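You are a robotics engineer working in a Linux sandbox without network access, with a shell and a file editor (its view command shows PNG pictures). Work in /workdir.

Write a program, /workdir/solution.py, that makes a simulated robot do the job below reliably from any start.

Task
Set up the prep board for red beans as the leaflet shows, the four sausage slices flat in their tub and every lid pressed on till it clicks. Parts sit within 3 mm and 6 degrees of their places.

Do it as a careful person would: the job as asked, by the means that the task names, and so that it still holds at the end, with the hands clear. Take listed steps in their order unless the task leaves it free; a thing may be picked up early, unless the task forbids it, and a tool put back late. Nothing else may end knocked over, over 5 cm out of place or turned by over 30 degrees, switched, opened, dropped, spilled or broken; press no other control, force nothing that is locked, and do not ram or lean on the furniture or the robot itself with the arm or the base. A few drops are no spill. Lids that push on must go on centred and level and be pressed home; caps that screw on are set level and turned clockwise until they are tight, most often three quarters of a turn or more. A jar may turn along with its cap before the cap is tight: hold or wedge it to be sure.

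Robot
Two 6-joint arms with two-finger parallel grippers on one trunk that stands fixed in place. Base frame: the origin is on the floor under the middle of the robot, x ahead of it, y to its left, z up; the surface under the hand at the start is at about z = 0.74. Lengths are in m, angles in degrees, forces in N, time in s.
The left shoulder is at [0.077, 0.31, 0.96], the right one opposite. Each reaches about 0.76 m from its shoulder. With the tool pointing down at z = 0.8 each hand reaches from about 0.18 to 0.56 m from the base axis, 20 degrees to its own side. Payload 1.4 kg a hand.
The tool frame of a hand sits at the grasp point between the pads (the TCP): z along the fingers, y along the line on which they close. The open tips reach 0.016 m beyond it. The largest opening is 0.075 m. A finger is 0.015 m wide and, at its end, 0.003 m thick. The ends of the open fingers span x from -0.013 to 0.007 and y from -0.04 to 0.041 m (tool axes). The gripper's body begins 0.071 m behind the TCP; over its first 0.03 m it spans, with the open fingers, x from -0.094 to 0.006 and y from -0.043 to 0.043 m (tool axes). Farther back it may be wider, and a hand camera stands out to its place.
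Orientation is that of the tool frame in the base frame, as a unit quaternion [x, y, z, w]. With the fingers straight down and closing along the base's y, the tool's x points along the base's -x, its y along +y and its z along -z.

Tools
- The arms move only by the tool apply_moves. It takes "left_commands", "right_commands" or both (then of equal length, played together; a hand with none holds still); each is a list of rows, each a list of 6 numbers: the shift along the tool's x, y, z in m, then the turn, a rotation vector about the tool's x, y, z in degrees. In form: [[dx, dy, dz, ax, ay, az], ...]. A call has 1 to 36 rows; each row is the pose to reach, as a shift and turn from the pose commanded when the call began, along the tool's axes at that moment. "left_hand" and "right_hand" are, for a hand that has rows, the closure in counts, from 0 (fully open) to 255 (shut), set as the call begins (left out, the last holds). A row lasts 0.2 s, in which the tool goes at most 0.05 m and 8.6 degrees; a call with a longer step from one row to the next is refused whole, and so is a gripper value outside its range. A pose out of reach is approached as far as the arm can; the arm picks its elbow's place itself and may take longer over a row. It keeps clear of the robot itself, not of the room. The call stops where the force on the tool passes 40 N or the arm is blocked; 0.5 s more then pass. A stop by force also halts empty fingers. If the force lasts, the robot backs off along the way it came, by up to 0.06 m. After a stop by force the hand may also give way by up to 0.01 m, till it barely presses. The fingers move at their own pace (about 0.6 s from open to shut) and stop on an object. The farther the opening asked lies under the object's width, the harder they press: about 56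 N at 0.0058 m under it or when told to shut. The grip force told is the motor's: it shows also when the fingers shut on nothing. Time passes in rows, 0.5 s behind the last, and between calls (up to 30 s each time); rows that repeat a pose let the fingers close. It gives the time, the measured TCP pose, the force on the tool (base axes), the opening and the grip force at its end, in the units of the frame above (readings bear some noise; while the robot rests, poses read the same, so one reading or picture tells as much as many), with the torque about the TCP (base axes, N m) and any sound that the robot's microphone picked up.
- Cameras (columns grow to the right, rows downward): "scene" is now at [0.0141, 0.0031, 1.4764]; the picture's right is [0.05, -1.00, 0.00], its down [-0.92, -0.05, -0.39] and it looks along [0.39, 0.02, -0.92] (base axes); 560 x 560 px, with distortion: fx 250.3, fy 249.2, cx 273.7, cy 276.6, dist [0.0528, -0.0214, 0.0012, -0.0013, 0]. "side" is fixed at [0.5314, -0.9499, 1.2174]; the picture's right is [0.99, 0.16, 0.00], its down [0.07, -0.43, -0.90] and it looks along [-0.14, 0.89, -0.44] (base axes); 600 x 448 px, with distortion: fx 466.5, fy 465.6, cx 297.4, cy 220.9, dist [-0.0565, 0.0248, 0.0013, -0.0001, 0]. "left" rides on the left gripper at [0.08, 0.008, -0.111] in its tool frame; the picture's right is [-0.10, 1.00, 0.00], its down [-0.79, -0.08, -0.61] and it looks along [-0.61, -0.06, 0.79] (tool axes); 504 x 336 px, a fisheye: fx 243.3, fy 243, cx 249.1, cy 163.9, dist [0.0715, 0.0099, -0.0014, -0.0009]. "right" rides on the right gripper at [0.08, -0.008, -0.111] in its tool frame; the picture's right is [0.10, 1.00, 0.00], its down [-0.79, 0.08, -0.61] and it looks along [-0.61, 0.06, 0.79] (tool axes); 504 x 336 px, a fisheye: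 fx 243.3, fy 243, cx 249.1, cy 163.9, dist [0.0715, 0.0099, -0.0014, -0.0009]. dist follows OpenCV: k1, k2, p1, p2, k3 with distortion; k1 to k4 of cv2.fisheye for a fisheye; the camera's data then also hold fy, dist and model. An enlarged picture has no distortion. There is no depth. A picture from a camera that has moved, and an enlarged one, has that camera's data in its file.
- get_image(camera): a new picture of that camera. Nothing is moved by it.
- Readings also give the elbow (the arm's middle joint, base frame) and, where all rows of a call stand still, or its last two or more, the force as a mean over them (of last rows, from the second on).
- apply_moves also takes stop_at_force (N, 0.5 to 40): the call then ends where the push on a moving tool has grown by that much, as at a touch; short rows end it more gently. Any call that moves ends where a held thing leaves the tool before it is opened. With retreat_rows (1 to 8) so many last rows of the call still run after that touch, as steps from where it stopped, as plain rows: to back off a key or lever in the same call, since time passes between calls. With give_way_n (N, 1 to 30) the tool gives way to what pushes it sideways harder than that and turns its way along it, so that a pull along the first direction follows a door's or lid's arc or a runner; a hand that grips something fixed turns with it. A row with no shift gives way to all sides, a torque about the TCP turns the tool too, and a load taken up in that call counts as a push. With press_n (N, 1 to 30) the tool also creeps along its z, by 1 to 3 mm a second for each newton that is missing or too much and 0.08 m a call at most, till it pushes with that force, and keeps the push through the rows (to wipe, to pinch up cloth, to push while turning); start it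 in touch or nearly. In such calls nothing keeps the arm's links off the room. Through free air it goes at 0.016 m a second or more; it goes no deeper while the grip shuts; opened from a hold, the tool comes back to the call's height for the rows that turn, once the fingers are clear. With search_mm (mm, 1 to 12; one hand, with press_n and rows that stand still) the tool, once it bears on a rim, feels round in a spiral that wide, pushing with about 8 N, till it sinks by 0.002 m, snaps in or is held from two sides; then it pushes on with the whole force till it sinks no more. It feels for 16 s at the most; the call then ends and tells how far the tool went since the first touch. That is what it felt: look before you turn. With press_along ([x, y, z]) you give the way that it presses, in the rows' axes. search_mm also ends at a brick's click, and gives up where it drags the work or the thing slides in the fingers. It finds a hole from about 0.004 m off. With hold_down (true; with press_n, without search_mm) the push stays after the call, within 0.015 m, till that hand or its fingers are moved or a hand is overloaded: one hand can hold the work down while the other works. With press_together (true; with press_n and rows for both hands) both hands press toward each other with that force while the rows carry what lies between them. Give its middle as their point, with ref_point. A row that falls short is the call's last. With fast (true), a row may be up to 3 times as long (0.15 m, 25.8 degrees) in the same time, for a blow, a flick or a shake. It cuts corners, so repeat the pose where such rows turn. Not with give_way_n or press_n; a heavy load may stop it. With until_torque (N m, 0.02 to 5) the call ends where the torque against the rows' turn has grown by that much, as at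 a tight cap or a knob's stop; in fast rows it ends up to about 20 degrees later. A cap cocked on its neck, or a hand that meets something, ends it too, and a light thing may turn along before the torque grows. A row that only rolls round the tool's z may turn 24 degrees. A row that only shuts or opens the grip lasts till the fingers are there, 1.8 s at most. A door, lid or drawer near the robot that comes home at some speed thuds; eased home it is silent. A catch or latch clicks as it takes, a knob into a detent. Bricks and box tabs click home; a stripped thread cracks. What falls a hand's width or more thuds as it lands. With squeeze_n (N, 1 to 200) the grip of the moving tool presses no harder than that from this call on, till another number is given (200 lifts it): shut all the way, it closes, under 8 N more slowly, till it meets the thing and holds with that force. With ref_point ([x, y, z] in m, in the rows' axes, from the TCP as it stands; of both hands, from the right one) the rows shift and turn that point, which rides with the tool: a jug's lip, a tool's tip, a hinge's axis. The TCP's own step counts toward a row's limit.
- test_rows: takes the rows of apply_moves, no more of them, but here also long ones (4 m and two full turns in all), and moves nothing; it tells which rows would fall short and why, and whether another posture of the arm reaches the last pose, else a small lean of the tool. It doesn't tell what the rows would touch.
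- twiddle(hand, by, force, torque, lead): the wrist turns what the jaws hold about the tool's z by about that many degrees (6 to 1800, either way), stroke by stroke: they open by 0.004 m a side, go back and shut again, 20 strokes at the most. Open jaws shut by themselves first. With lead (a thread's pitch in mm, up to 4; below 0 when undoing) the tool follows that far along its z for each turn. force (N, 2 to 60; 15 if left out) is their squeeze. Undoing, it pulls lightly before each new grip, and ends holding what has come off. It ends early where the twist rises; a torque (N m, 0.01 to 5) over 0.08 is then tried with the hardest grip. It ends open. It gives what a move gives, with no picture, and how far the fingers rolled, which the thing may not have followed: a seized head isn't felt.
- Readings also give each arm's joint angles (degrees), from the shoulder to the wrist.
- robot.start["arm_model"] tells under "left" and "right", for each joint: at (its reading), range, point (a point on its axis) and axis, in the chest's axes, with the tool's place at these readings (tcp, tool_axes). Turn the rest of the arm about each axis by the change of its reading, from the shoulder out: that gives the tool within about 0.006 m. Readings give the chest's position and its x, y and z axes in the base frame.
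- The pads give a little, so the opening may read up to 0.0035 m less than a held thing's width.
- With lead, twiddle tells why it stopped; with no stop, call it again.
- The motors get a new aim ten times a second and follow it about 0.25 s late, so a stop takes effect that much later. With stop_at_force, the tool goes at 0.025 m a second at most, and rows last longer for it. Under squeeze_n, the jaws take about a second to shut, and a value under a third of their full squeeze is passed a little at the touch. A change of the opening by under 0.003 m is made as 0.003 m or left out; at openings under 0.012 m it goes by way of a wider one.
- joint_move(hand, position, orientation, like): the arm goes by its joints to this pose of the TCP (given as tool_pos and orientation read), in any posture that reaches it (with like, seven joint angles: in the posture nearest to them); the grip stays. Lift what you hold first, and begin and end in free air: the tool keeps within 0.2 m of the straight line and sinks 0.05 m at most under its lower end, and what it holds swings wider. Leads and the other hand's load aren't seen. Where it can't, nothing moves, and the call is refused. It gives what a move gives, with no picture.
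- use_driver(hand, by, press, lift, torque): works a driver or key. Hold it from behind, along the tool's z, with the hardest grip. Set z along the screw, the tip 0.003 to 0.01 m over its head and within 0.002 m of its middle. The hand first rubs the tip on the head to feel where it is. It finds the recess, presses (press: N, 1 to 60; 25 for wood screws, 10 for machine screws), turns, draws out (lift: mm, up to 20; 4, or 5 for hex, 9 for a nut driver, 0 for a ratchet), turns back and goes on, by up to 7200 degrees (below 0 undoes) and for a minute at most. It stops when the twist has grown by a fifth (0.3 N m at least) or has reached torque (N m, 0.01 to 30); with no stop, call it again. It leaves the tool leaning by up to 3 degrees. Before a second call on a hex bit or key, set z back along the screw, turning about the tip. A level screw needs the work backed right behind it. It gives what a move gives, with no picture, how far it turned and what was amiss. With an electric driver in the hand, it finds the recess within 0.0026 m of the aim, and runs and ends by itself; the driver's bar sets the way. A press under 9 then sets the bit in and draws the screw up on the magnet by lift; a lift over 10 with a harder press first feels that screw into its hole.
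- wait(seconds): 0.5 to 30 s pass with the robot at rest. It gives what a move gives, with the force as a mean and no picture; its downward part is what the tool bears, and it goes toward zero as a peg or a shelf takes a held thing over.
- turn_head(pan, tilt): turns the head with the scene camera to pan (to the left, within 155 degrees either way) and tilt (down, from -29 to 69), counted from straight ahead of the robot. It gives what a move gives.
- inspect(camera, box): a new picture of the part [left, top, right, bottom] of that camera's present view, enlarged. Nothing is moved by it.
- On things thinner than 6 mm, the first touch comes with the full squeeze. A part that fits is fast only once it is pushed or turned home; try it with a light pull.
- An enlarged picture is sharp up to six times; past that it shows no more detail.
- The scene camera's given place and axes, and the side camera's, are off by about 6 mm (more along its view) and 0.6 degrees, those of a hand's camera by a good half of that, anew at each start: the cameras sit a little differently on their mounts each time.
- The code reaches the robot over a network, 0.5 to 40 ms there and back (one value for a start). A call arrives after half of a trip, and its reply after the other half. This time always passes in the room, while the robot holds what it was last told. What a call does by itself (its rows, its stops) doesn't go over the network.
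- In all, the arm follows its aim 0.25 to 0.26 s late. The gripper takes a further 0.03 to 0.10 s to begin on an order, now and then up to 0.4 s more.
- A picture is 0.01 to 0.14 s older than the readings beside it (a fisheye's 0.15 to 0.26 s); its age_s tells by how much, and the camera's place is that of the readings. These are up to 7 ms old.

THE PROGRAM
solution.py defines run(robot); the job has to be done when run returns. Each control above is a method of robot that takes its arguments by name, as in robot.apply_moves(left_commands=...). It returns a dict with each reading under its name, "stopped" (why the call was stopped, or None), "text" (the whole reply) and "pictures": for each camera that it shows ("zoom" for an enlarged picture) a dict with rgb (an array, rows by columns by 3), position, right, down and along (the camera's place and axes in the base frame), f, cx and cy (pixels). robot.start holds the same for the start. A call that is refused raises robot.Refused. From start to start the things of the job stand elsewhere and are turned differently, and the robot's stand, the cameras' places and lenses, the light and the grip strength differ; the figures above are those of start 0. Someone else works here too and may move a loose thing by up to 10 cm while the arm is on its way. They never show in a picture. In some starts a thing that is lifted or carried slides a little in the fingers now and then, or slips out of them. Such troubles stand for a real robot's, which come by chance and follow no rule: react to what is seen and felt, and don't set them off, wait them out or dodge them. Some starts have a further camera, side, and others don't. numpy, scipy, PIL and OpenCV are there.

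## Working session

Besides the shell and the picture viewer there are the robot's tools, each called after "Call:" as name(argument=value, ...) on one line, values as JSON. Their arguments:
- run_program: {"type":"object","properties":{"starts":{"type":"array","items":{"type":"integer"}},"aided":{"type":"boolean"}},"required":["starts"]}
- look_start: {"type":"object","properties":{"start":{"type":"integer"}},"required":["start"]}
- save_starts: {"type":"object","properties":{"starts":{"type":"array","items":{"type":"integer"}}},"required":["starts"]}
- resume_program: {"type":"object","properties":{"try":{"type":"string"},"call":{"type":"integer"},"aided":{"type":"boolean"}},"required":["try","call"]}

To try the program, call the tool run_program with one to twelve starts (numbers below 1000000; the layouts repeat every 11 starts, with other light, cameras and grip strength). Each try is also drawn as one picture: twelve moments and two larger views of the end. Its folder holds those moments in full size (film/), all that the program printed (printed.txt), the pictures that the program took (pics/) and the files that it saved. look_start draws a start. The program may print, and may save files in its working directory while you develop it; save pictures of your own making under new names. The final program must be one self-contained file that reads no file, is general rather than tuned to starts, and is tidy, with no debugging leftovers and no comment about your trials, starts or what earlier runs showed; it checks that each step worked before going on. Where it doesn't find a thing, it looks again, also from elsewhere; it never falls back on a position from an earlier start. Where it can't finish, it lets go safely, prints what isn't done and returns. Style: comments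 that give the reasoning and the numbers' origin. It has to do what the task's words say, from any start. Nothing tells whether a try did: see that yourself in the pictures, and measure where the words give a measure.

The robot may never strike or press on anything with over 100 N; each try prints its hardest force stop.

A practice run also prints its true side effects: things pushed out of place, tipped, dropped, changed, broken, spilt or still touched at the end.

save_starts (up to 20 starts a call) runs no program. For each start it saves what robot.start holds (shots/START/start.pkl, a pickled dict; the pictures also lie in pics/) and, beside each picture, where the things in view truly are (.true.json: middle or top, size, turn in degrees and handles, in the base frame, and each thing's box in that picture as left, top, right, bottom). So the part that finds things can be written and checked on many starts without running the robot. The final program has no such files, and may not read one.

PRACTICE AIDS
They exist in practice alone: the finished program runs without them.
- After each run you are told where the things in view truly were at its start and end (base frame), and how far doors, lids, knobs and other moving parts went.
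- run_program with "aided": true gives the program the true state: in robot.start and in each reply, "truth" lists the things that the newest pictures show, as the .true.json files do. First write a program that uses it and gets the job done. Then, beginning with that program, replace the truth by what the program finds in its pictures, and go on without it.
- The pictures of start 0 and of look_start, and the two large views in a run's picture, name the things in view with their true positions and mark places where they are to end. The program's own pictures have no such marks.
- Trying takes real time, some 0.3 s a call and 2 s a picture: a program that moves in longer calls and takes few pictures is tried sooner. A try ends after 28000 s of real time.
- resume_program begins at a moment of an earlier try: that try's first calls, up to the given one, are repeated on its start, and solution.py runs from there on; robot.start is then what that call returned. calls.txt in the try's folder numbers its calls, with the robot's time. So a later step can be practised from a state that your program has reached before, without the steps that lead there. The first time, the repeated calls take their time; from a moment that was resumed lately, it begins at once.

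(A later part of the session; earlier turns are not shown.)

```bash
cd /workdir; cat src/s5_plan.py
```

```text
# ---------------------------------------------------------------------------
# Planning
# ---------------------------------------------------------------------------

def bearing(side, point):
    """The direction and the distance of a point from the arm's upright axis."""
    offset = point - arm_base(side)
    return math.atan2(offset[1], offset[0]), math.hypot(offset[0], offset[1])


def sweep(side, start, end, step=0.035):
    """Poses on the way from start to end, swinging round the arm's axis. The hand
    turns about the vertical only, save for the change of its tilt, so what it holds stays upright."""
    ends = []
    for pose in (start, end):
        azimuth, distance = bearing(side, pose.p)
        heading = math.atan2(-pose.R[0, 1], pose.R[1, 1])
        ends.append((np.array([azimuth, distance, pose.p[2], wrap(heading - azimuth)]),
                     Pose(R=rot_z(-heading) @ pose.R)))
    (a, tilt_a), (b, tilt_b) = ends
    change = b - a
    length = math.hypot(change[0] * max(a[1], b[1]), norm(change[1:3]))
    turn = math.hypot(change[0] + change[3], norm(tilt_a.step_to(tilt_b)))
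    count = max(1, math.ceil(length / step), math.ceil(turn / (6.5 * DEG)))
    poses = []
    for share in np.arange(1, count + 1) / count:
        azimuth, distance, z, heading = a + share * change
        point = arm_base(side) * (1, 1, 0) + rot_z(azimuth) @ (distance, 0, z)
        poses.append(Pose(point, rot_z(azimuth + heading) @ tilt_a.toward(tilt_b, share).R))
    return poses


def joint_sweep(side, start, end):
    """Poses on the way from start to end with all joints turning evenly, which never leaves their ranges."""
    a, b = solve_arm(side, start), solve_arm(side, end)
    count = max(1, math.ceil(np.abs(b - a).max() / (4 * DEG)))
    return [arm_frames(side, a + (b - a) * (i + 1) / count)[-1] for i in range(count)]


def parked(side):
    """Hand raised to about the head's height, where it hides nothing of the table."""
    return Pose((0.42, 0.3 * SIDES[side], 1.31), tool_axes(0, 80 * DEG))


def finger_points():
    """Points on the edges of a finger whose inner face lies at y = 0."""
    front = [(0.007, z) for z in (0.016, 0.01, 0.003, -0.004, -0.011, -0.018, -0.025, -0.034, -0.045, -0.057, -0.07)]
    back = [(0.001, 0.016), (-0.0045, 0.016), (-0.01, 0.01), (-0.015, 0.004), (-0.023, -0.003), (-0.032, -0.01),
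            (-0.041, -0.017), (-0.05, -0.024), (-0.065, -0.029), (-0.08, -0.034), (-0.097, -0.04)]
    middle = [(-0.005, 0.0), (-0.01, -0.012), (-0.015, -0.028), (-0.03, -0.04), (-0.055, -0.05)]
    x, z = np.array(front + back + middle).T
    thickness = np.interp(-z, (-0.016, 0.0105, 0.024, 0.043), (0.0027, 0.0072, 0.013, 0.021))
    return np.r_[np.c_[x, 0 * x, z], np.c_[x, thickness, z]]


def body_balls(side):
    """Balls (x, y, z, radius) in the tool frame that cover the gripper's body, the
    wrist's motor, and the camera with its stalk. The camera's size was felt on the table."""
    mount = camera_mount(side)
    balls = [(x, y, -0.086, 0.018) for x in np.linspace(-0.082, -0.008, 4) for y in np.linspace(-0.042, 0.042, 4)]
    balls += [(-0.044, 0, -0.125, 0.045), (-0.11, 0, -0.17, 0.045)]
    balls += [(*mount.world([x, y, z]), 0.0) for x in (-0.014, 0, 0.014) for y in (-0.01, 0.01) for z in (0, -0.012, -0.024)]
    balls += [(*point, 0.006) for point in line(mount.world([0, 0.003, -0.024]), (-0.02, 0, -0.17), 6, 0.1)]
    return np.array(balls)


FINGER_POINTS = finger_points()
BODY_BALLS = {side: body_balls(side) for side in SIDES}
LINK_RADIUS = 0.045


def box_distance(points, low, high):
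    beyond = np.maximum(low - points, points - high)
    return norm(np.maximum(beyond, 0)) + np.minimum(beyond.max(-1), 0)


class Room:
    """The obstacles as they stand, without some of the parts, and with others also at their goals."""

    def __init__(self, scene, without=(), coming=()):
        self.scene = scene
        self.parts = [part for part in scene.parts if part not in without and part is not scene.plate]
        self.parts += [Part(part.kind, part.colour, Pose(scene.goal(part))) for part in coming]
        self.middles = np.array([part.middle for part in self.parts]).reshape(-1, 3)
        self.axes = np.array([part.pose.R[:, 2] for part in self.parts]).reshape(-1, 3)
        self.sizes = np.array([(part.radius, part.height / 2) for part in self.parts]).reshape(-1, 2)

    def to_parts(self, points):
        offsets = points[:, None] - self.middles
        along = np.einsum('npk,pk->np', offsets, self.axes)
        out = np.sqrt(np.maximum(np.einsum('npk,npk->np', offsets, offsets) - along ** 2, 0)) - self.sizes[:, 0]
        up = np.abs(along) - self.sizes[:, 1]
        return np.where((out > 0) & (up > 0), np.hypot(out, up), np.maximum(out, up))

    def to_things(self, points):
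        """Each point's distance from the nearest obstacle, the table and the plate aside."""
        scene = self.scene
        gaps = [self.to_parts(points).min(1, initial=1.0),
                box_distance(scene.board.pose.local(points), np.r_[-Board.HALF, -0.1], np.r_[Board.HALF, 0]),
                # The wall and the leaflet are known from the head only, so they get a wider berth.
                scene.wall - 0.012 - points[:, 1],
                # The platform that the arms stand on.
                box_distance(points, np.array([-1, -0.46, 0]), np.array([0.175, 0.46, 0.895]))]
        if scene.leaflet:
            gaps.append(box_distance(scene.leaflet.sheet.local(points), np.array([0, -Leaflet.HALF_WIDTH, -0.05]),
                                     np.array([0.1, Leaflet.HALF_WIDTH, Leaflet.LENGTH])) - 0.005)
        return np.min(gaps, 0)

    def table_room(self, spots):
        """How much bare table there is round each of these spots on it."""
        gap, plate = self.to_things(spots + 0.007 * UP), self.scene.plate
        return gap if plate.pose is None else np.minimum(gap, norm(spots - plate.pose.p) - plate.radius)

    def above_ground(self, points):
        """Each point's height over the table, or over the plate, which is a shallow dish."""
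        height, plate = points[:, 2] - TABLE_Z, self.scene.plate
        if plate.pose is None:
            return height
        out = norm((points - plate.pose.p)[:, :2]) - plate.radius
        return height - np.interp(out, (-0.022, -0.002, 0.003, 0.006), (PLATE_FLOOR, plate.height, plate.height, 0))

    def clearance(self, side, tool, q, opening, load=None):
        """The least room round the arm at this pose, the fingers' over the ground aside."""
        half = FINGER_POINTS + (0, opening / 2, 0)
        fingers = tool.world(np.r_[half, half * (1, -1, 1)] if load is None else np.r_[half, half * (1, -1, 1), load])
        frames = arm_frames(side, q)
        links = np.r_[line(frames[2].p, frames[3].p, 5, 0), [frames[4].p]]
        balls = np.r_[tool.world(BODY_BALLS[side][:, :3]), links]
        radii = np.r_[BODY_BALLS[side][:, 3], [LINK_RADIUS] * len(links)]
        gaps = self.to_things(np.r_[fingers, balls])
        if self.above_ground(fingers).min() < 0:
            return -1.0
        # Only the fingers are seen beside what they might touch, so all else needs 2 mm more.
        return min(gaps[:len(fingers)].min(), (gaps[len(fingers):] - radii).min() - 0.002,
                   (self.above_ground(balls) - radii).min() + 0.001)


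# How far under a part's top the fingertips take it. A slice's lower half stays
# free to go into its tub, which is too narrow for the fingers.
GRASP_DEPTH = {'tub': 0.02, 'jar': 0.02, 'lid': 0.01, 'slice': 0.0075}
TILTS = np.array([0, 10, -12, 18, 24, 29, 34, 38, 42, 46, 49, 52, 55, 58, 61, 64, 67]) * DEG
HEADINGS = np.arange(-120, 121, 10) * DEG
# Whatever travels keeps over this height, which clears a lidded tub on the board by 2 cm.
CRUISE_Z = TABLE_Z + 0.092


class Hold:
    """A way to hold an upright part: the hand's tilt, and how far the tips pass the part's axis."""

    def __init__(self, part, tilt, bite, depth=None):
        self.part, self.tilt, self.bite = part, tilt, bite
        self.depth = GRASP_DEPTH[part.kind] if depth is None else depth
        # Falling short of the axis is a last resort, for things at the very end of the reach.
        self.cost = (tilt / (45 * DEG)) ** 2 + 150 * max(0.0, 0.003 * math.sin(tilt) - bite)

    def tool(self, foot, heading):
        """The tool's pose when the middle of the part's underside is at foot."""
        axes = tool_axes(heading, self.tilt)
        # The lowest point of the fingertips: their middle when upright, else a corner.
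        tip = (0.0014 + 0.0056 * np.clip(self.tilt / (20 * DEG), -1, 1), 0, TIP)
        at = foot + rot_z(heading) @ (self.bite, 0, self.part.height - self.depth)
        return Pose(at - axes @ tip, axes)


def holds(part):
    found = []
    for tilt in TILTS:
        bites = [0.003 * math.sin(tilt)] + ([-0.002, -0.005] if tilt > 40 * DEG else [])
        found += [Hold(part, tilt, bite) for bite in bites]
    return found


def approach_opening(part):
    return min(FULL_OPENING, 2 * part.radius + 0.018)


def stance_cost(hand, tool, foot, room, opening):
    """What speaks against working on a part at foot from this tool pose; infinite if it can't be done."""
    q = hand.calibration.reaching(tool)
    raised = None if q is None else hand.calibration.reaching(tool.shifted(UP * (CRUISE_Z + 0.004 - foot[2])))
    if raised is None:
        return math.inf
    gap = room.clearance(hand.side, tool, q, opening)
    if gap < 0.002:
        return math.inf
    # The fine corrections need some range left in each joint, above all in the elbow.
    low, high = hand.calibration.ranges()
    spare = np.minimum(q - low, high - np.maximum(q, raised)) / (np.array([8, 8, 26, 12, 10, 10]) * DEG)
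    cramped = np.maximum(1 - spare, 0) ** 2 @ (0.8, 0.8, 2.0, 0.8, 0.8, 0.8)
    eye = tool.world(camera_mount(hand.side).p)
    blind = room.to_parts(line(eye, foot, 12, 0.1)).min(initial=1.0) < 0.003
    return 0.004 / gap + cramped + 0.08 * (q[4] ** 2 + q[5] ** 2) + 0.6 * blind


def best_stance(hand, hold, foot, room, opening):
    """The cost and the heading of the best stance with this hold of a part at foot."""
    azimuth, distance = bearing(hand.side, foot)
    # No heading reaches farther than this.
    if distance > 0.56 + 0.22 * abs(math.sin(hold.tilt)):
        return math.inf, 0.0
    return min((stance_cost(hand, hold.tool(foot, azimuth + turn), foot, room, opening), azimuth + turn)
               for turn in HEADINGS)


def release_opening(part):
    return 2 * part.radius + 0.009


class Stance:
    """A hand with a hold and a heading for a part at some place, and what that costs."""

    def __init__(self, hand, hold, foot, room, opening):
        self.hand, self.hold, self.foot = hand, hold, foot
        cost, self.heading = best_stance(hand, hold, foot, room, opening)
        self.cost = cost + hold.cost + hold.part.mishaps[hand.side, hold.tilt]
        self.for_good = False

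    def blame(self):
        """It has led to trouble, so others are preferred from now on."""
        self.hold.part.mishaps[self.hand.side, self.hold.tilt] += 1

    def tool(self, foot):
        return self.hold.tool(foot, self.heading)


def by_cost(stances):
    return sorted((stance for stance in stances if stance.cost < math.inf), key=lambda stance: stance.cost)


def stances(hands, part, foot, room, opening):
    return by_cost(Stance(hand, hold, foot, room, opening) for hand in hands for hold in holds(part))


def free_spots(room, part):
    """Places on the table, short of the next bench, with a finger's room all round the part."""
    spots = table_grid(0.02, TABLE_Z, (0.26, 0.62), (-0.42, 0.5)).reshape(-1, 3)
    return spots[room.table_room(spots) > part.radius + 0.022]


def plan_stopover(picks, onward, room, part, away_from=None):
    """Where to set the part down so that one of the onward stances can take it from there.

    Returns the cost of the whole way and the stances for picking and setting down."""
    def strain(options, spots):
        # How far a hand reaches with ease grows with its tilt.
        return np.min([np.abs(norm((spots - arm_base(s.hand.side))[:, :2]) - 0.42 - 0.22 * math.sin(s.hold.tilt))
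                       + 0.03 * (s.cost - options[0].cost) for s in options], 0)

    best = (math.inf, None, None)
    spots = free_spots(room, part)
    if away_from is not None:
        spots = spots[norm(spots - away_from) > 0.13]
    order = np.argsort(np.maximum(strain(picks, spots), strain(onward, spots)))
    tried = []
    for spot in spots[order]:
        if len(tried) >= (12 if best[1] else 60):
            break
        if any(norm(spot - other) < 0.03 for other in tried):
            continue
        tried.append(spot)
        rest = min(s.cost + Stance(s.hand, s.hold, spot, room, approach_opening(part)).cost for s in onward)
        for pick in picks if rest < best[0] else ():
            put = Stance(pick.hand, pick.hold, spot, room, approach_opening(part))
            if pick.cost + put.cost + rest < best[0]:
                best = (pick.cost + put.cost + rest, pick, put)
    return best


def shortlist(options):
    """For each hand its best stance and two with ever more tilt, which reach farther."""
    chosen = []
    for option in options:
        same = [other.hold.tilt for other in chosen if other.hand is option.hand]
        if len(same) < 3 and all(option.hold.tilt > tilt + 9 * DEG for tilt in same):
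            chosen.append(option)
    return chosen


def plan_move(hands, scene, part):
    """The next move of a part toward its goal.

    Returns the stances for picking it and for setting it down, at the goal or at
    a stopover, or None if there is no way."""
    room = Room(scene, [part])
    picks = stances(hands, part, part.pose.p, room, approach_opening(part))
    puts = stances(hands, part, scene.goal(part), Room(scene, [part, scene.host(part)]), release_opening(part))
    if not picks or not puts:
        return None
    # A steep hand sees and presses better, so the last stance counts double.
    for put in puts:
        put.cost, put.for_good = 2 * put.cost, True
    ways = [(pick.cost + put.cost, pick, put) for pick in picks for put in puts
            if pick.hand is put.hand and (pick.hold.tilt, pick.hold.bite) == (put.hold.tilt, put.hold.bite)]
    # Every further grasp is a risk of its own.
    detour = 1.0
    if not ways or min(way[0] for way in ways) > picks[0].cost + puts[0].cost + 2 * detour:
        cost, pick, put = plan_stopover(shortlist(picks), shortlist(puts), room, part)
        ways.append((cost + detour, pick, put))
    cost, pick, put = min(ways, key=lambda way: way[0])
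    if cost < math.inf:
        return pick, put
    return plan_fetch(picks, room, part) if picks[0].hold.tilt > 20 * DEG else None


def plan_fetch(picks, room, part, away_from=None):
    """A move that brings the part to where a steep hand can take it."""
    steep = copy.copy(picks[0])
    steep.hold = Hold(part, 10 * DEG, 0.0)
    _, pick, put = plan_stopover(shortlist(picks), [steep], room, part, away_from)
    return pick and (pick, put)


def plan_rescue(hands, scene, coming):
    """A loose part that the coming one would shut in at its goal, and the move that fetches it first."""
    for part in scene.loose:
        if part is coming or norm(part.pose.p - scene.goal(coming)) > 0.24:
            continue
        now, then = (stances(hands, part, part.pose.p, room, approach_opening(part))
                     for room in (Room(scene, [part]), Room(scene, [part, coming], [coming])))
        if now and (not then or then[0].cost > now[0].cost + 1):
            move = plan_fetch(now, Room(scene, [part], scene.tubs + scene.lids), part)
            if move:
                return part, move
    return None


def plan_clearing(hands, scene, part):
    """A loose neighbour that keeps the hands from the part, and the move that sets it aside."""
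    for other in sorted(scene.loose, key=lambda other: norm(other.pose.p - part.pose.p))[1:4]:
        if stances(hands, part, part.pose.p, Room(scene, [part, other]), approach_opening(part)):
            room = Room(scene, [other])
            picks = stances(hands, other, other.pose.p, room, approach_opening(other))
            move = picks and plan_fetch(picks, room, other, part.pose.p)
            if move:
                return other, move
    return None


class Drag:
    """Drawing a flat part nearer with the shut fingertips on its top. The hand lies on its
    side for this: with its camera off the table it can tilt more, and so reaches farther."""

    def __init__(self, hand, axes, pull):
        self.hand, self.axes, self.pull = hand, axes, pull

    def tool(self, foot, height):
        # A little short of the middle, so that the part trails straight.
        return Pose(foot + UP * height + unit(self.pull) * 0.005 - self.axes @ (0, 0, TIP), self.axes)


def plan_drag(hands, scene, part, beyond):
    """The best way to draw a flat part toward the nearer arm if it is beyond this distance, or None."""
    hand = min(hands, key=lambda h: bearing(h.side, part.pose.p)[1])
    azimuth, distance = bearing(hand.side, part.pose.p)
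    room, best = Room(scene, [part]), (math.inf, None)
    if part.kind not in ('lid', 'slice') or distance < beyond:
        return None
    for veer in np.arange(-45, 46, 15) * DEG:
        # 0.65 m is within easy reach.
        lengths = np.arange(0.005, max(distance - 0.65, 0.03) / math.cos(veer), 0.005)
        way = part.pose.p - lengths[:, None] * rot_z(azimuth + veer)[:, 0]
        free = np.cumprod(room.table_room(way) > part.radius + 0.008).sum()
        if free < 3:
            continue
        for tilt, roll, turn in itertools.product((60, 55, 50), (90, -90), (0, 15, -15)):
            drag = Drag(hand, tool_axes(azimuth + turn * DEG, tilt * DEG) @ rot_z(roll * DEG), way[free - 1] - part.pose.p)
            cost = max(stance_cost(hand, drag.tool(foot, part.height), foot, room, 0.0)
                       for foot in line(part.pose.p, way[free - 1], 4, 0))
            cost += abs(veer) + 30 * max(0.0, bearing(hand.side, way[free - 1])[1] - 0.66)
            best = min(best, (cost, drag), key=lambda pair: pair[0])
    return best[1]


def cruising(side, tool, load):
    """The pose, raised till the hand and its load pass over everything on the table."""
    balls = BODY_BALLS[side]
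    points = np.r_[FINGER_POINTS + (0, 0.04, 0), FINGER_POINTS * (1, -1, 1) - (0, 0.04, 0), load]
    lowest = min(tool.world(points)[:, 2].min(), (tool.world(balls[:, :3])[:, 2] - balls[:, 3]).min())
    return tool.shifted(UP * max(0.0, CRUISE_Z - lowest))


def plan_route(hand, goal, room):
    """Poses from where the hand is to above goal: up, then across, if need be drawn in on the way."""
    side, load = hand.side, hand.load
    start, end = cruising(side, hand.pose, load), cruising(side, goal, load)
    direct = sweep(side, start, end)
    middle = direct[len(direct) // 2]
    azimuth, distance = bearing(side, middle.p)
    heading = math.atan2(-middle.R[0, 1], middle.R[1, 1])
    vias = [[]] + [[Pose(middle.p + rot_z(azimuth) @ (radius - distance, 0, rise), rot_z(turn) @ middle.R)]
                   for rise in (0, 0.05) for radius in (distance - 0.04, distance - 0.1, 0.42, 0.5)
                   for turn in (0, wrap(azimuth - heading))]
    # An empty hand may tilt as it likes.
    for via, way in itertools.product(vias, (sweep,) if hand.held else (sweep, joint_sweep)):
        stops = [start] + via + [end]
        poses = [cruising(side, pose, load) for a, b in zip(stops, stops[1:]) for pose in way(side, a, b)]
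        joints = [hand.calibration.reaching(pose, JOINT_SPARE) for pose in poses]
        if all(q is not None for q in joints):
            gaps = [room.clearance(side, pose, q, FULL_OPENING, load) for pose, q in zip(poses, joints)]
            if min(gaps) >= min(0.008, gaps[0], gaps[-1]):
                return [start] + poses
    return None
```

```bash
cd /workdir; cat src/s6_hand.py; cat dev/hooks.py
```

```text
# ---------------------------------------------------------------------------
# Driving an arm
# ---------------------------------------------------------------------------

# Steps per row of 0.2 s; apply_moves allows 0.05 m and 8.6 degrees.
BRISK, GENTLE, CREEP = 0.035, 0.01, 0.003
ROW_TURN = 7 * DEG
# Joints that turn fast trail unevenly, so that the hand dips by centimetres. Near the
# table they keep to a pace at which it dips by 5 mm at most: heights, and turns per row.
JOINT_PACE = (0.92, 1.05), (2.5 * DEG, 7 * DEG)
MOST_ROWS = 36


class Trouble(Exception):
    """A step has not gone as planned."""


class Hand:
    """One arm with its gripper and camera. All poses given to it are true ones."""

    def __init__(self, robot, side):
        self.robot, self.side = robot, side
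        self.calibration = Calibration(side)
        self.mount, self.mount_doubt = camera_mount(side), spread(0.003, 0.35 * DEG)
        self.held, self.in_hand, self.suspected = None, None, None
        self.held_width, self.clicks = 0.0, 0
        self.read(robot.start)
        self.command = self.reading

    def read(self, reply):
        side = self.side
        self.reply = reply
        self.reading = Pose(reply[f'{side}_tool_pos'], Rotation.from_quat(reply[f'{side}_orientation']).as_matrix())
        self.opening, self.grip_force = reply[f'{side}_width'], reply[f'{side}_grip_force']
        self.force = np.array(reply.get(f'{side}_mean force', reply[f'{side}_contact_force']))
        self.clicks += any(word in str(reply.get('heard')) for word in ('snap', 'click'))

    @property
    def pose(self):
        return self.calibration.true_pose(self.reading)

    @property
    def load(self):
        """Points on what the hand holds, in the tool frame."""
        if not self.held:
            return np.zeros((0, 3))
        return Part(self.held.kind, self.held.colour, self.in_hand).hull()

    @property
    def business_end(self):
        """The held part's foot, or else the fingertips, in the tool frame."""
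        return self.in_hand.p if self.held else np.array([0, 0, TIP])

    def command_for(self, pose, push=(0, 0, 0)):
        """The command that brings the tool to a pose, where it pushes with the force push.

        The joints yield, the wrist's above all, so that a deeper aim alone would also push
        sideways. Each joint is aimed off by just what it will yield to that force."""
        q = self.calibration.confine(self.calibration.joints_for(pose))
        frames = arm_frames(self.side, q)
        tip = frames[-1].world(self.business_end)
        levers = np.array([np.cross(frame.R[:, axis], tip - frame.p) for frame, axis in zip(frames, JOINT_AXES)])
        return arm_frames(self.side, self.calibration.confine(q + levers @ push / JOINT_STIFFNESS))[-1]

    def send(self, commands, opening=None, pace=BRISK, rest=2, lag=math.inf, **options):
        """Goes through commanded poses in straight lines, at most pace a row, and stays for rest rows.

        With stop_at_force it returns whether it touched something. Any other stop is
        trouble, and so is ending over lag short of the command."""
        poses = [self.command]
        for end in commands:
            start = poses[-1]
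            step = start.step_to(end)
            bend = np.abs(solve_arm(self.side, end) - solve_arm(self.side, start))[1:4].max()
            count = math.ceil(max(norm(step[:3]) / pace, norm(step[3:]) / ROW_TURN, 1e-9,
                                  bend / np.interp(min(start.p[2], end.p[2]), *JOINT_PACE)))
            poses += [start.toward(end, (i + 1) / count) for i in range(count)]
        poses = poses[1:] + poses[-1:] * rest
        if opening is not None:
            options[f'{self.side}_hand'] = int(round(255 * (1 - opening / FULL_OPENING)))
        for first in range(0, len(poses), MOST_ROWS):
            batch = poses[first:first + MOST_ROWS]
            steps = [self.command.inverse() @ pose for pose in batch]
            rows = [[*step.p, *np.degrees(rotvec(step.R))] for step in steps]
            self.read(self.robot.apply_moves(**{f'{self.side}_commands': rows}, **options))
            reason = self.reply['stopped']
            if reason:
                # The reply tells where a stop has left the robot's command.
                way = [a.toward(b, share) for a, b in zip([self.command] + batch, batch)
                       for share in np.linspace(0, 1, 21)]
                self.command = self.reading if 'the measured one' in reason else min(way, key=self.distance)
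                if 'as much as was asked' in reason:
                    return True
                raise self.stall(reason.split(';')[0])
            self.command = batch[-1]
            if self.distance(self.command) > lag:
                # A row out of reach is the call's last, and the reply doesn't tell.
                self.command = min(batch, key=self.distance)
                raise self.stall('falls short')
        return False

    def stall(self, what):
        """The trouble of a stop. Near the end of the elbow's or the wrist's range, that is cut shorter."""
        q, (low, high) = solve_arm(self.side, self.reading), self.calibration.ranges()
        spare = min(q[2] - low[2], high[3] - q[3])
        if spare < 8 * DEG:
            self.calibration.caution = min(self.calibration.caution + max(0.0, spare) + 4 * DEG, 12 * DEG)
        return Trouble(f'the {self.side} hand {what}')

    def distance(self, command):
        return norm(command.step_to(self.reading) * (1, 1, 1, 0.1, 0.1, 0.1))

    def follow(self, poses, pace=BRISK, **options):
        return self.send([self.command_for(pose) for pose in poses], pace=pace, lag=0.022, **options)

    def arrive(self, route, opening):
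        """Follows a route through free air, and waits till the camera can take a sharp picture."""
        # A picture is up to 0.26 s old, so the soft wrist has to be at rest well before it.
        self.follow(route, rest=5, opening=opening)
        # Its weight holds the hand up to 6 mm off; any more, and the command on record is wrong.
        if norm(self.reading.p - self.command.p) > 0.009:
            self.command = Pose(self.reading.p, self.command.R)
            self.follow(route[-1:], rest=5)

    def settle(self, pose, tolerance, pace=GENTLE, **options):
        """Goes to a pose close by, or till it meets something; returns how far above the pose it ends.

        Friction and weight hold the arm a little off its command. Rows count from that
        command, so shifting it on record leads all later ones on. An ever smaller part
        of the miss will do; with all of it, the sticking joints would hunt."""
        miss = pose.world(self.business_end) - self.pose.world(self.business_end)
        for share in (0.6, 0.5, 0.3, 0.3, 0):
            touched = self.follow([pose], pace, **options)
            before, miss = miss, pose.world(self.business_end) - self.pose.world(self.business_end)
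            if touched:
                # Friction alone can feel like a touch, but then the hand gets farther next time.
                if norm(miss) < 0.0045 or norm(miss - before) < 0.002:
                    break
            elif norm(miss * (1, 1, 0.5)) < tolerance:
                break
            else:
                self.command = self.command.shifted(-share * np.clip(miss, -0.005, 0.005))
        return -miss[2]

    def lower(self, pose, force):
        """Lowers the held part till it stands; returns how far above pose that is."""
        return self.settle(pose.shifted(-0.0015 * UP), math.inf, CREEP, stop_at_force=force) - 0.0015

    def press(self, touch, most):
        """Pushes straight down ever harder from the pose touch, till a click is heard or the force is most."""
        free, clicks = self.force, self.clicks
        push, felt, way = np.zeros(3), np.zeros(3), [self.command_for(touch)]
        for _ in range(14):
            push -= np.r_[np.clip(-0.5 * felt[:2], -2, 2), min(5.0, most + 1 - felt[2])]
            way.append(self.command_for(touch, push))
            self.send(way[-1:], pace=0.005, rest=3)
            felt = self.force - free
            slid = norm(self.pose.world(self.business_end) - touch.world(self.business_end)) > 0.018
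            if slid or self.clicks > clicks or max(felt[2], self.force[2] - 3) > most:
                break
        self.send(way[::-1])

    def stroke(self, poses, force):
        """Rests the fingertips on something with this force and draws it along through the poses."""
        self.send([self.command_for(poses[0], -force * UP)], pace=CREEP)
        self.send([self.command_for(pose, -force * UP) for pose in poses[1:]], pace=0.004)
        self.send([self.command_for(poses[-1].shifted(UP * 0.005))], pace=0.005)

    def carrying(self, axes, foot):
        """The tool pose, with about these axes, at which the held part stands upright at foot."""
        level = swing(axes @ self.in_hand.R[:, 2], UP) @ axes
        return Pose(foot - level @ self.in_hand.p, level)

    def grip(self, opening, rows=4, **options):
        """Moves the fingers and waits till they stand still, since they may begin late."""
        self.send([], opening, rest=rows, **options)
        for _ in range(4):
            before = self.opening
            if abs(before - opening) < 0.003:
                return
            self.send([])
            if abs(self.opening - before) < 0.0008:
                return

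    def has_lost_hold(self):
        return abs(self.opening - self.held_width) > 0.008

    def picture(self, point=None, half=140):
        """The whole picture, or an enlarged one of half pixels round a point."""
        if point is None:
            picture = self.robot.get_image(camera=self.side)['pictures'][self.side]
        else:
            lens = View(self.robot.start['pictures'][self.side], self.pose @ self.mount)
            middle = np.clip(lens.project(point), half, lens.size - half)
            box = [int(v) for v in np.r_[middle - half, middle + half]]
            picture = self.robot.inspect(camera=self.side, box=box)['pictures']['zoom']
        return View(picture)

    def see_fingers(self, view):
        """Refines the camera's place on the hand from the open fingers in a view."""
        view.pose = self.mount
        reach = 0.004 + 20 * math.sqrt(self.mount_doubt[0, 0])
        fit = Fit(view, {Fingers(self.opening): FIXED}, [], self.mount_doubt, reach)
        if fit.overall > 0.6:
            self.mount, self.mount_doubt = view.pose, fit.doubt[view] + spread(0.0002, 0)
        return fit.overall > 0.6

    def place_view(self, view, scene, point, boldness):
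        """Fits the view's camera and the things in it to each other, and learns from that.

        Returns the fit, or None if the things aren't there as expected, or would put
        the camera over boldness standard deviations from where it should be."""
        view.pose, doubt = self.calibration.expect(self.reading, self.mount)
        tool = view.pose @ self.mount.inverse()
        hide_gripper(view, tool, self.opening, 0.012 + 4 * math.sqrt(self.mount_doubt[0, 0]))
        if self.held:
            self.held.pose = tool @ self.in_hand
            view.hide(self.held.hull(0.002), 0)
        # So near, the hand's own shadow and the insides of things upset the expected contrasts.
        view.leniency = 0.4
        scene.anchor()
        others = [thing for thing in scene.things if thing is not self.held]
        things = [thing for thing in others if thing.kind != 'leaflet']
        before = [thing.pose for thing in things]
        blur = math.sqrt(np.trace(doubt[3:, 3:]) + (np.trace(doubt[:3, :3]) + 0.003 ** 2) / norm(point - view.pose.p) ** 2)
        fit = Fit(view, {thing: thing.doubt for thing in things}, others, doubt, min(2 * blur, 12 * DEG))
        shift = self.calibration.expected.step_to(view.pose)
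        plausible = shift @ np.linalg.solve(doubt, shift) < boldness ** 2
        good = fit.overall > 0.45 and fit.points_on_edge >= 25 and plausible
        for thing, pose in zip(things, before):
            # From over 0.3 m off, the head has seen it better.
            if not good or fit.support[thing] < 0.4 or fit.seen[thing] < 0.2 or norm(pose.p - view.pose.p) > 0.3:
                thing.pose = pose
        if not good:
            return None
        self.calibration.learn(self.reading, self.mount, view.pose, fit.doubt[view])
        return fit

    def see_held(self, view, scene):
        """Finds how the held part sits in the fingers; returns how much of its outline agrees.

        That is known to a millimetre, or else the part has slid. Edges behind it can
        feign a slide, so one is only suspected till a second view shows the same."""
        part, tool = self.held, view.pose @ self.mount.inverse()
        view.usable[:] = 1
        hide_gripper(view, tool, self.opening, 0.012)
        axes = np.kron(np.eye(2), tool.R)

        def attempt(slide, turn, reach):
            # The flat pads keep it centred and square; it can slide, and turn about their line.
            part.pose = tool @ self.in_hand
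            doubt = spread((slide, min(slide, 0.001), slide), (0.4 * DEG, turn, 0.4 * DEG))
            fit = Fit(view, {part: axes @ doubt @ axes.T}, scene.things, FIXED, reach)
            return fit.support[part], tool.inverse() @ part.pose

        support, in_hand = attempt(0.001, 0.8 * DEG, 0)
        earlier, self.suspected = self.suspected, None
        if support < 0.7:
            slid = max(attempt(0.004, 5 * DEG, 2 * DEG), attempt(0.008, 12 * DEG, 5 * DEG), key=lambda pair: pair[0])
            if slid[0] > max(0.55, support + 0.15):
                if earlier and (np.abs(earlier.step_to(slid[1])) < np.repeat((0.002, 3 * DEG), 3)).all():
                    support, in_hand = slid
                else:
                    self.suspected = slid[1]
        if support > 0.35 and not self.suspected:
            self.in_hand = in_hand
        part.pose = tool @ self.in_hand
        return support
import pickle,time as _time
np.set_printoptions(precision=4,suppress=True,linewidth=200)
MM=np.array([1e3,1e3,1e3,1/DEG,1/DEG,1/DEG])
LOG=open('log.txt','w'); REC=[]; N=[0]; VIEWS=[]
_print=print
def log(*a): _print(f'[{N[0]}]',*a,file=LOG,flush=True)
def r1(v,k=1): return np.round(np.asarray(v,float),k).tolist()
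class Spy:
    def __init__(s,robot): s._r=robot; s.start=robot.start; s.Refused=robot.Refused
    def __getattr__(s,n):
        f=getattr(s._r,n)
        def g(**k):
            r=f(**k); N[0]+=1
            if 'truth' in r and r['truth']: TRUTH[:]=r['truth']; track(r['truth'])
            if r.get('heard') and n!='apply_moves': log('HEARD',n,r['heard'])
            return r
        return g
TRUTH=[]; KNOWN=[]; JOB=[None]
def track(T):
    # logs true moves of things that no hand holds
    for t in T:
        c=np.array(t['centre']); same=[k for k in KNOWN if k['name']==t['name']]
        k=min(same,key=lambda k:norm(np.array(k['centre'])-c)) if same else None
        if k is None or norm(np.array(k['centre'])-c)>.003 or abs((k.get('tilt') or 0)-(t.get('tilt') or 0))>8:
            j=JOB[0]; held=j and j.out and j.out.held
            if held and norm(j.out.pose.p-c)<.05:
                continue
            if N[0]>12: log('   TRUE new place',t['name'],t['centre'],'tilt',t.get('tilt'),'nearest old',k and k['centre'])
            if k is not None and t['name'] not in('tub lid','thick sausage slice'): KNOWN.remove(k)
            KNOWN.append(t)
def save(view,things,others,name,scale=1.5):
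    im=cv2.resize(view.rgb,None,fx=scale,fy=scale,interpolation=cv2.INTER_CUBIC)[...,::-1].copy()
    tr=Trace(view,things,others); f,c,v=tr.measure(2.0)
    for u,ff,cc,vv in zip(tr.pixels,f,c,v):
        if vv: cv2.circle(im,tuple((((u+.5)*scale-.5)*8).astype(int)),8,(255,255,0) if cc>.2 and abs(ff)<1.2 else (255,0,255),-1,shift=3)
    cv2.putText(im,name,(5,20),0,.7,(0,0,255),2); cv2.imwrite(name+'.jpg',im)
def wrapm(cls,name,after=None,before=None):
    f=getattr(cls,name)
    def g(self,*a,**k):
        if before: before(self,*a,**k)
        r=f(self,*a,**k)
        if after: after(self,r,*a,**k)
        return r
    setattr(cls,name,g)
def _send(h,r,commands,opening=None,*a,**k):
    rp=h.reply; extra=[l for l in rp['text'].split('\n') if l.split(':')[0].strip() not in rp and 'truth' not in l[:12] and not l.startswith(('head','stopped'))]
    log(f"  {h.side[0]} send n={len(commands)} t={rp['time']} {k or ''} op={opening} z={h.pose.p[2]:.4f} err={r1((commands[-1] if commands else h.command).step_to(h.reading)*MM)} F={r1(h.force)} w={h.opening} g={rp[h.side+'_grip_force']}",'TOUCH' if r else '',*[e[:200] for e in extra],*[f'{k}={rp[k]}' for k in rp if 'sound' in k or 'heard' in k])
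    if commands: REC.append((N[0],h.side,commands[-1].p,commands[-1].R,h.reading.p,h.reading.R,h.force,rp[h.side+'_ft_torque'],rp[h.side+'_joint angles'],r))
wrapm(Hand,'send',_send)
def _pv(h,f,view,scene,point,bold):
    log('  view',None if f is None else (round(float(f.overall),2),f.points_on_edge),'corr',r1(h.calibration.expected.step_to(view.pose)*MM),'' if f is None else {str(t):round(float(f.support[t]),2) for t in f.things if f.seen[t]>.4 and (f.support[t]<.5 or norm(t.pose.p-point)<.045)})
    for t in scene.parts:
        if t is not h.held and norm(t.middle-point)<.02: log('   target',t,true_err(t,scene))
    if not h.held: save(view,[t for t in scene.things if t.kind!='leaflet'],scene.things,f'v{N[0]:04d}')
wrapm(Hand,'place_view',_pv)
def _sh0(h,view,scene): h._ih=h.in_hand
def _sh(h,r,view,scene):
    log('  held',h.held,round(float(r),2),'SUSPECT '+str(r1(h._ih.step_to(h.suspected)*MM)) if h.suspected else '','change',r1(h._ih.step_to(h.in_hand)*MM),'lean',round(h.held.pose.lean/DEG,1),'foot',h.held.pose.p,true_err(h.held,scene))
    save(view,[t for t in scene.things if t.kind!='leaflet'],scene.things,f'v{N[0]:04d}')
wrapm(Hand,'see_held',_sh,_sh0)
wrapm(Hand,'see_fingers',lambda h,r,v:log('  fingers',r,r1(camera_mount(h.side).step_to(h.mount)*MM)))
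def desc(st): return f"{st.hand.side} tilt {round(st.hold.tilt/DEG)} bite {st.hold.bite*1e3:.0f} rel {round(wrap(st.heading-bearing(st.hand.side,st.foot)[0])/DEG)} at {st.foot} r={bearing(st.hand.side,st.foot)[1]:.3f} cost {st.cost:.1f}"
for _n in ('take','set_down','seat','fill_in','put_on','press_home'):
    if hasattr(Job,_n): wrapm(Job,_n,None,lambda j,st,*a,_n=_n,**k:log(_n.upper(),*a,desc(st) if isinstance(st,Stance) else st))
wrapm(Job,'draw_in',None,lambda j,d,p:log('DRAW_IN',p,p.pose.p,d.hand.side,d.pull))
wrapm(Job,'examine',lambda j,r,p:log('  examined',p,desc(r[0]),'support',round(float(r[1]),2),'lean',round(p.pose.lean/DEG),true_err(p,j.scene)))
wrapm(Hand,'stroke',None,lambda h,p,f:log('  STROKE',f))
wrapm(Job,'seek',None,lambda j,p:log('SEEK',p))
wrapm(Hand,'lower',lambda h,r,*a:log('  lower',h.held,'left',r1(r*1e3)))
wrapm(Scene,'forget',None,lambda sc,p:log('FORGET',p,p.pose.p,p in sc.placed))
def _rv(sc,view):
    pickle.dump(dict(n=N[0],png=cv2.imencode('.png',view.rgb)[1],usable=cv2.imencode('.png',view.usable.astype(np.uint8))[1],focal=view.focal,centre=view.centre,pose=(view.pose.p,view.pose.R),parts=[None if p.pose is None else (p.pose.p,p.pose.R,p.doubt) for p in sc.all_parts],placed=[sc.all_parts.index(p) for p in sc.placed],board=(sc.board.pose.p,sc.board.pose.R,sc.board.doubt),leaflet=sc.leaflet and (sc.leaflet.pose.p,sc.leaflet.pose.R),wall=sc.wall,truth=list(KNOWN)),open(f'head{N[0]:04d}.pkl','wb'))
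wrapm(Scene,'review',lambda sc,r,v:r and log('  REVIEW doubts',[str(p) for p in r]),_rv)
def print(*a): log('PRINT',*a)
for _n in ('survey','first_survey'):
    wrapm(Job,_n,lambda j,r,*a,_n=_n,**k:log(_n.upper(),len(j.scene.parts),'missing',[str(p) for p in j.scene.all_parts if p.pose is None]))
def dump(j):
    pickle.dump(REC,open('rec.pkl','wb'))

NAMES={('tub','yellow'):'celery tub',('tub','green'):'pepper tub',('tub','white'):'onion tub',('tub','red'):'sausage tub',('jar','orange'):'cajun seasoning jar',('jar','black'):'black pepper jar',('jar','yellow'):'bouillon jar',('jar','brown'):'thyme jar',('slice','meat'):'thick sausage slice'}
TB=[None]
def true_of(part,scene):
    b=[t for t in TRUTH if t['name']=='prep board']
    if b: TB[0]=Pose(np.array(b[0]['centre'])+[0,0,.011],rot_z(b[0]['yaw']*DEG))
    if TB[0] is None: return None
    M=scene.board.pose@TB[0].inverse()
    c=[(M.world(t['centre']),t) for t in TRUTH if t['name']==NAMES.get((part.kind,part.colour),'tub lid' if part.kind=='lid' else '')]
    return min(c,key=lambda a:norm(a[0]-part.middle)) if c else None
def true_err(part,scene):
    c=true_of(part,scene)
    return '' if c is None else f"| est-true {r1((part.middle-c[0])*1e3)} tilt {c[1].get('tilt')}"
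def _keep(h,view,scene,point,bold):
    st=dict(n=N[0],png=cv2.imencode('.png',view.rgb)[1],lens={k:getattr(view,k) for k in('focal','centre','model','dist')},side=h.side,point=point,reading=(h.reading.p,h.reading.R),mount=(h.mount.p,h.mount.R),mount_doubt=h.mount_doubt,opening=h.opening,
      cal=(h.calibration.state.copy(),h.calibration.doubt.copy(),h.calibration.last_view.p,h.calibration.last_view.R),held=scene.all_parts.index(h.held) if h.held else None,in_hand=(h.in_hand.p,h.in_hand.R) if h.held else None,
      parts=[None if p.pose is None else (p.pose.p,p.pose.R,p.doubt) for p in scene.all_parts],board=(scene.board.pose.p,scene.board.pose.R,scene.board.doubt),leaflet=scene.leaflet and (scene.leaflet.pose.p,scene.leaflet.pose.R),wall=scene.wall,truth=list(TRUTH))
    with open('views.pkl','ab') as f: pickle.dump(st,f)
wrapm(Hand,'place_view',None,_keep)

def run(robot):
    j=JOB[0]=Job(Spy(robot))
    try:
        try: j.work()
        except Trouble as t: print('Giving up',t)
        j.withdraw(); j.report()
    except Exception as e:
        import traceback; log(traceback.format_exc()); _print('CRASH',repr(e)[:200])
    finally:
        dump(j); log('END',[str(p) for p in j.scene.all_parts[1:] if not j.scene.is_done(p)])
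```

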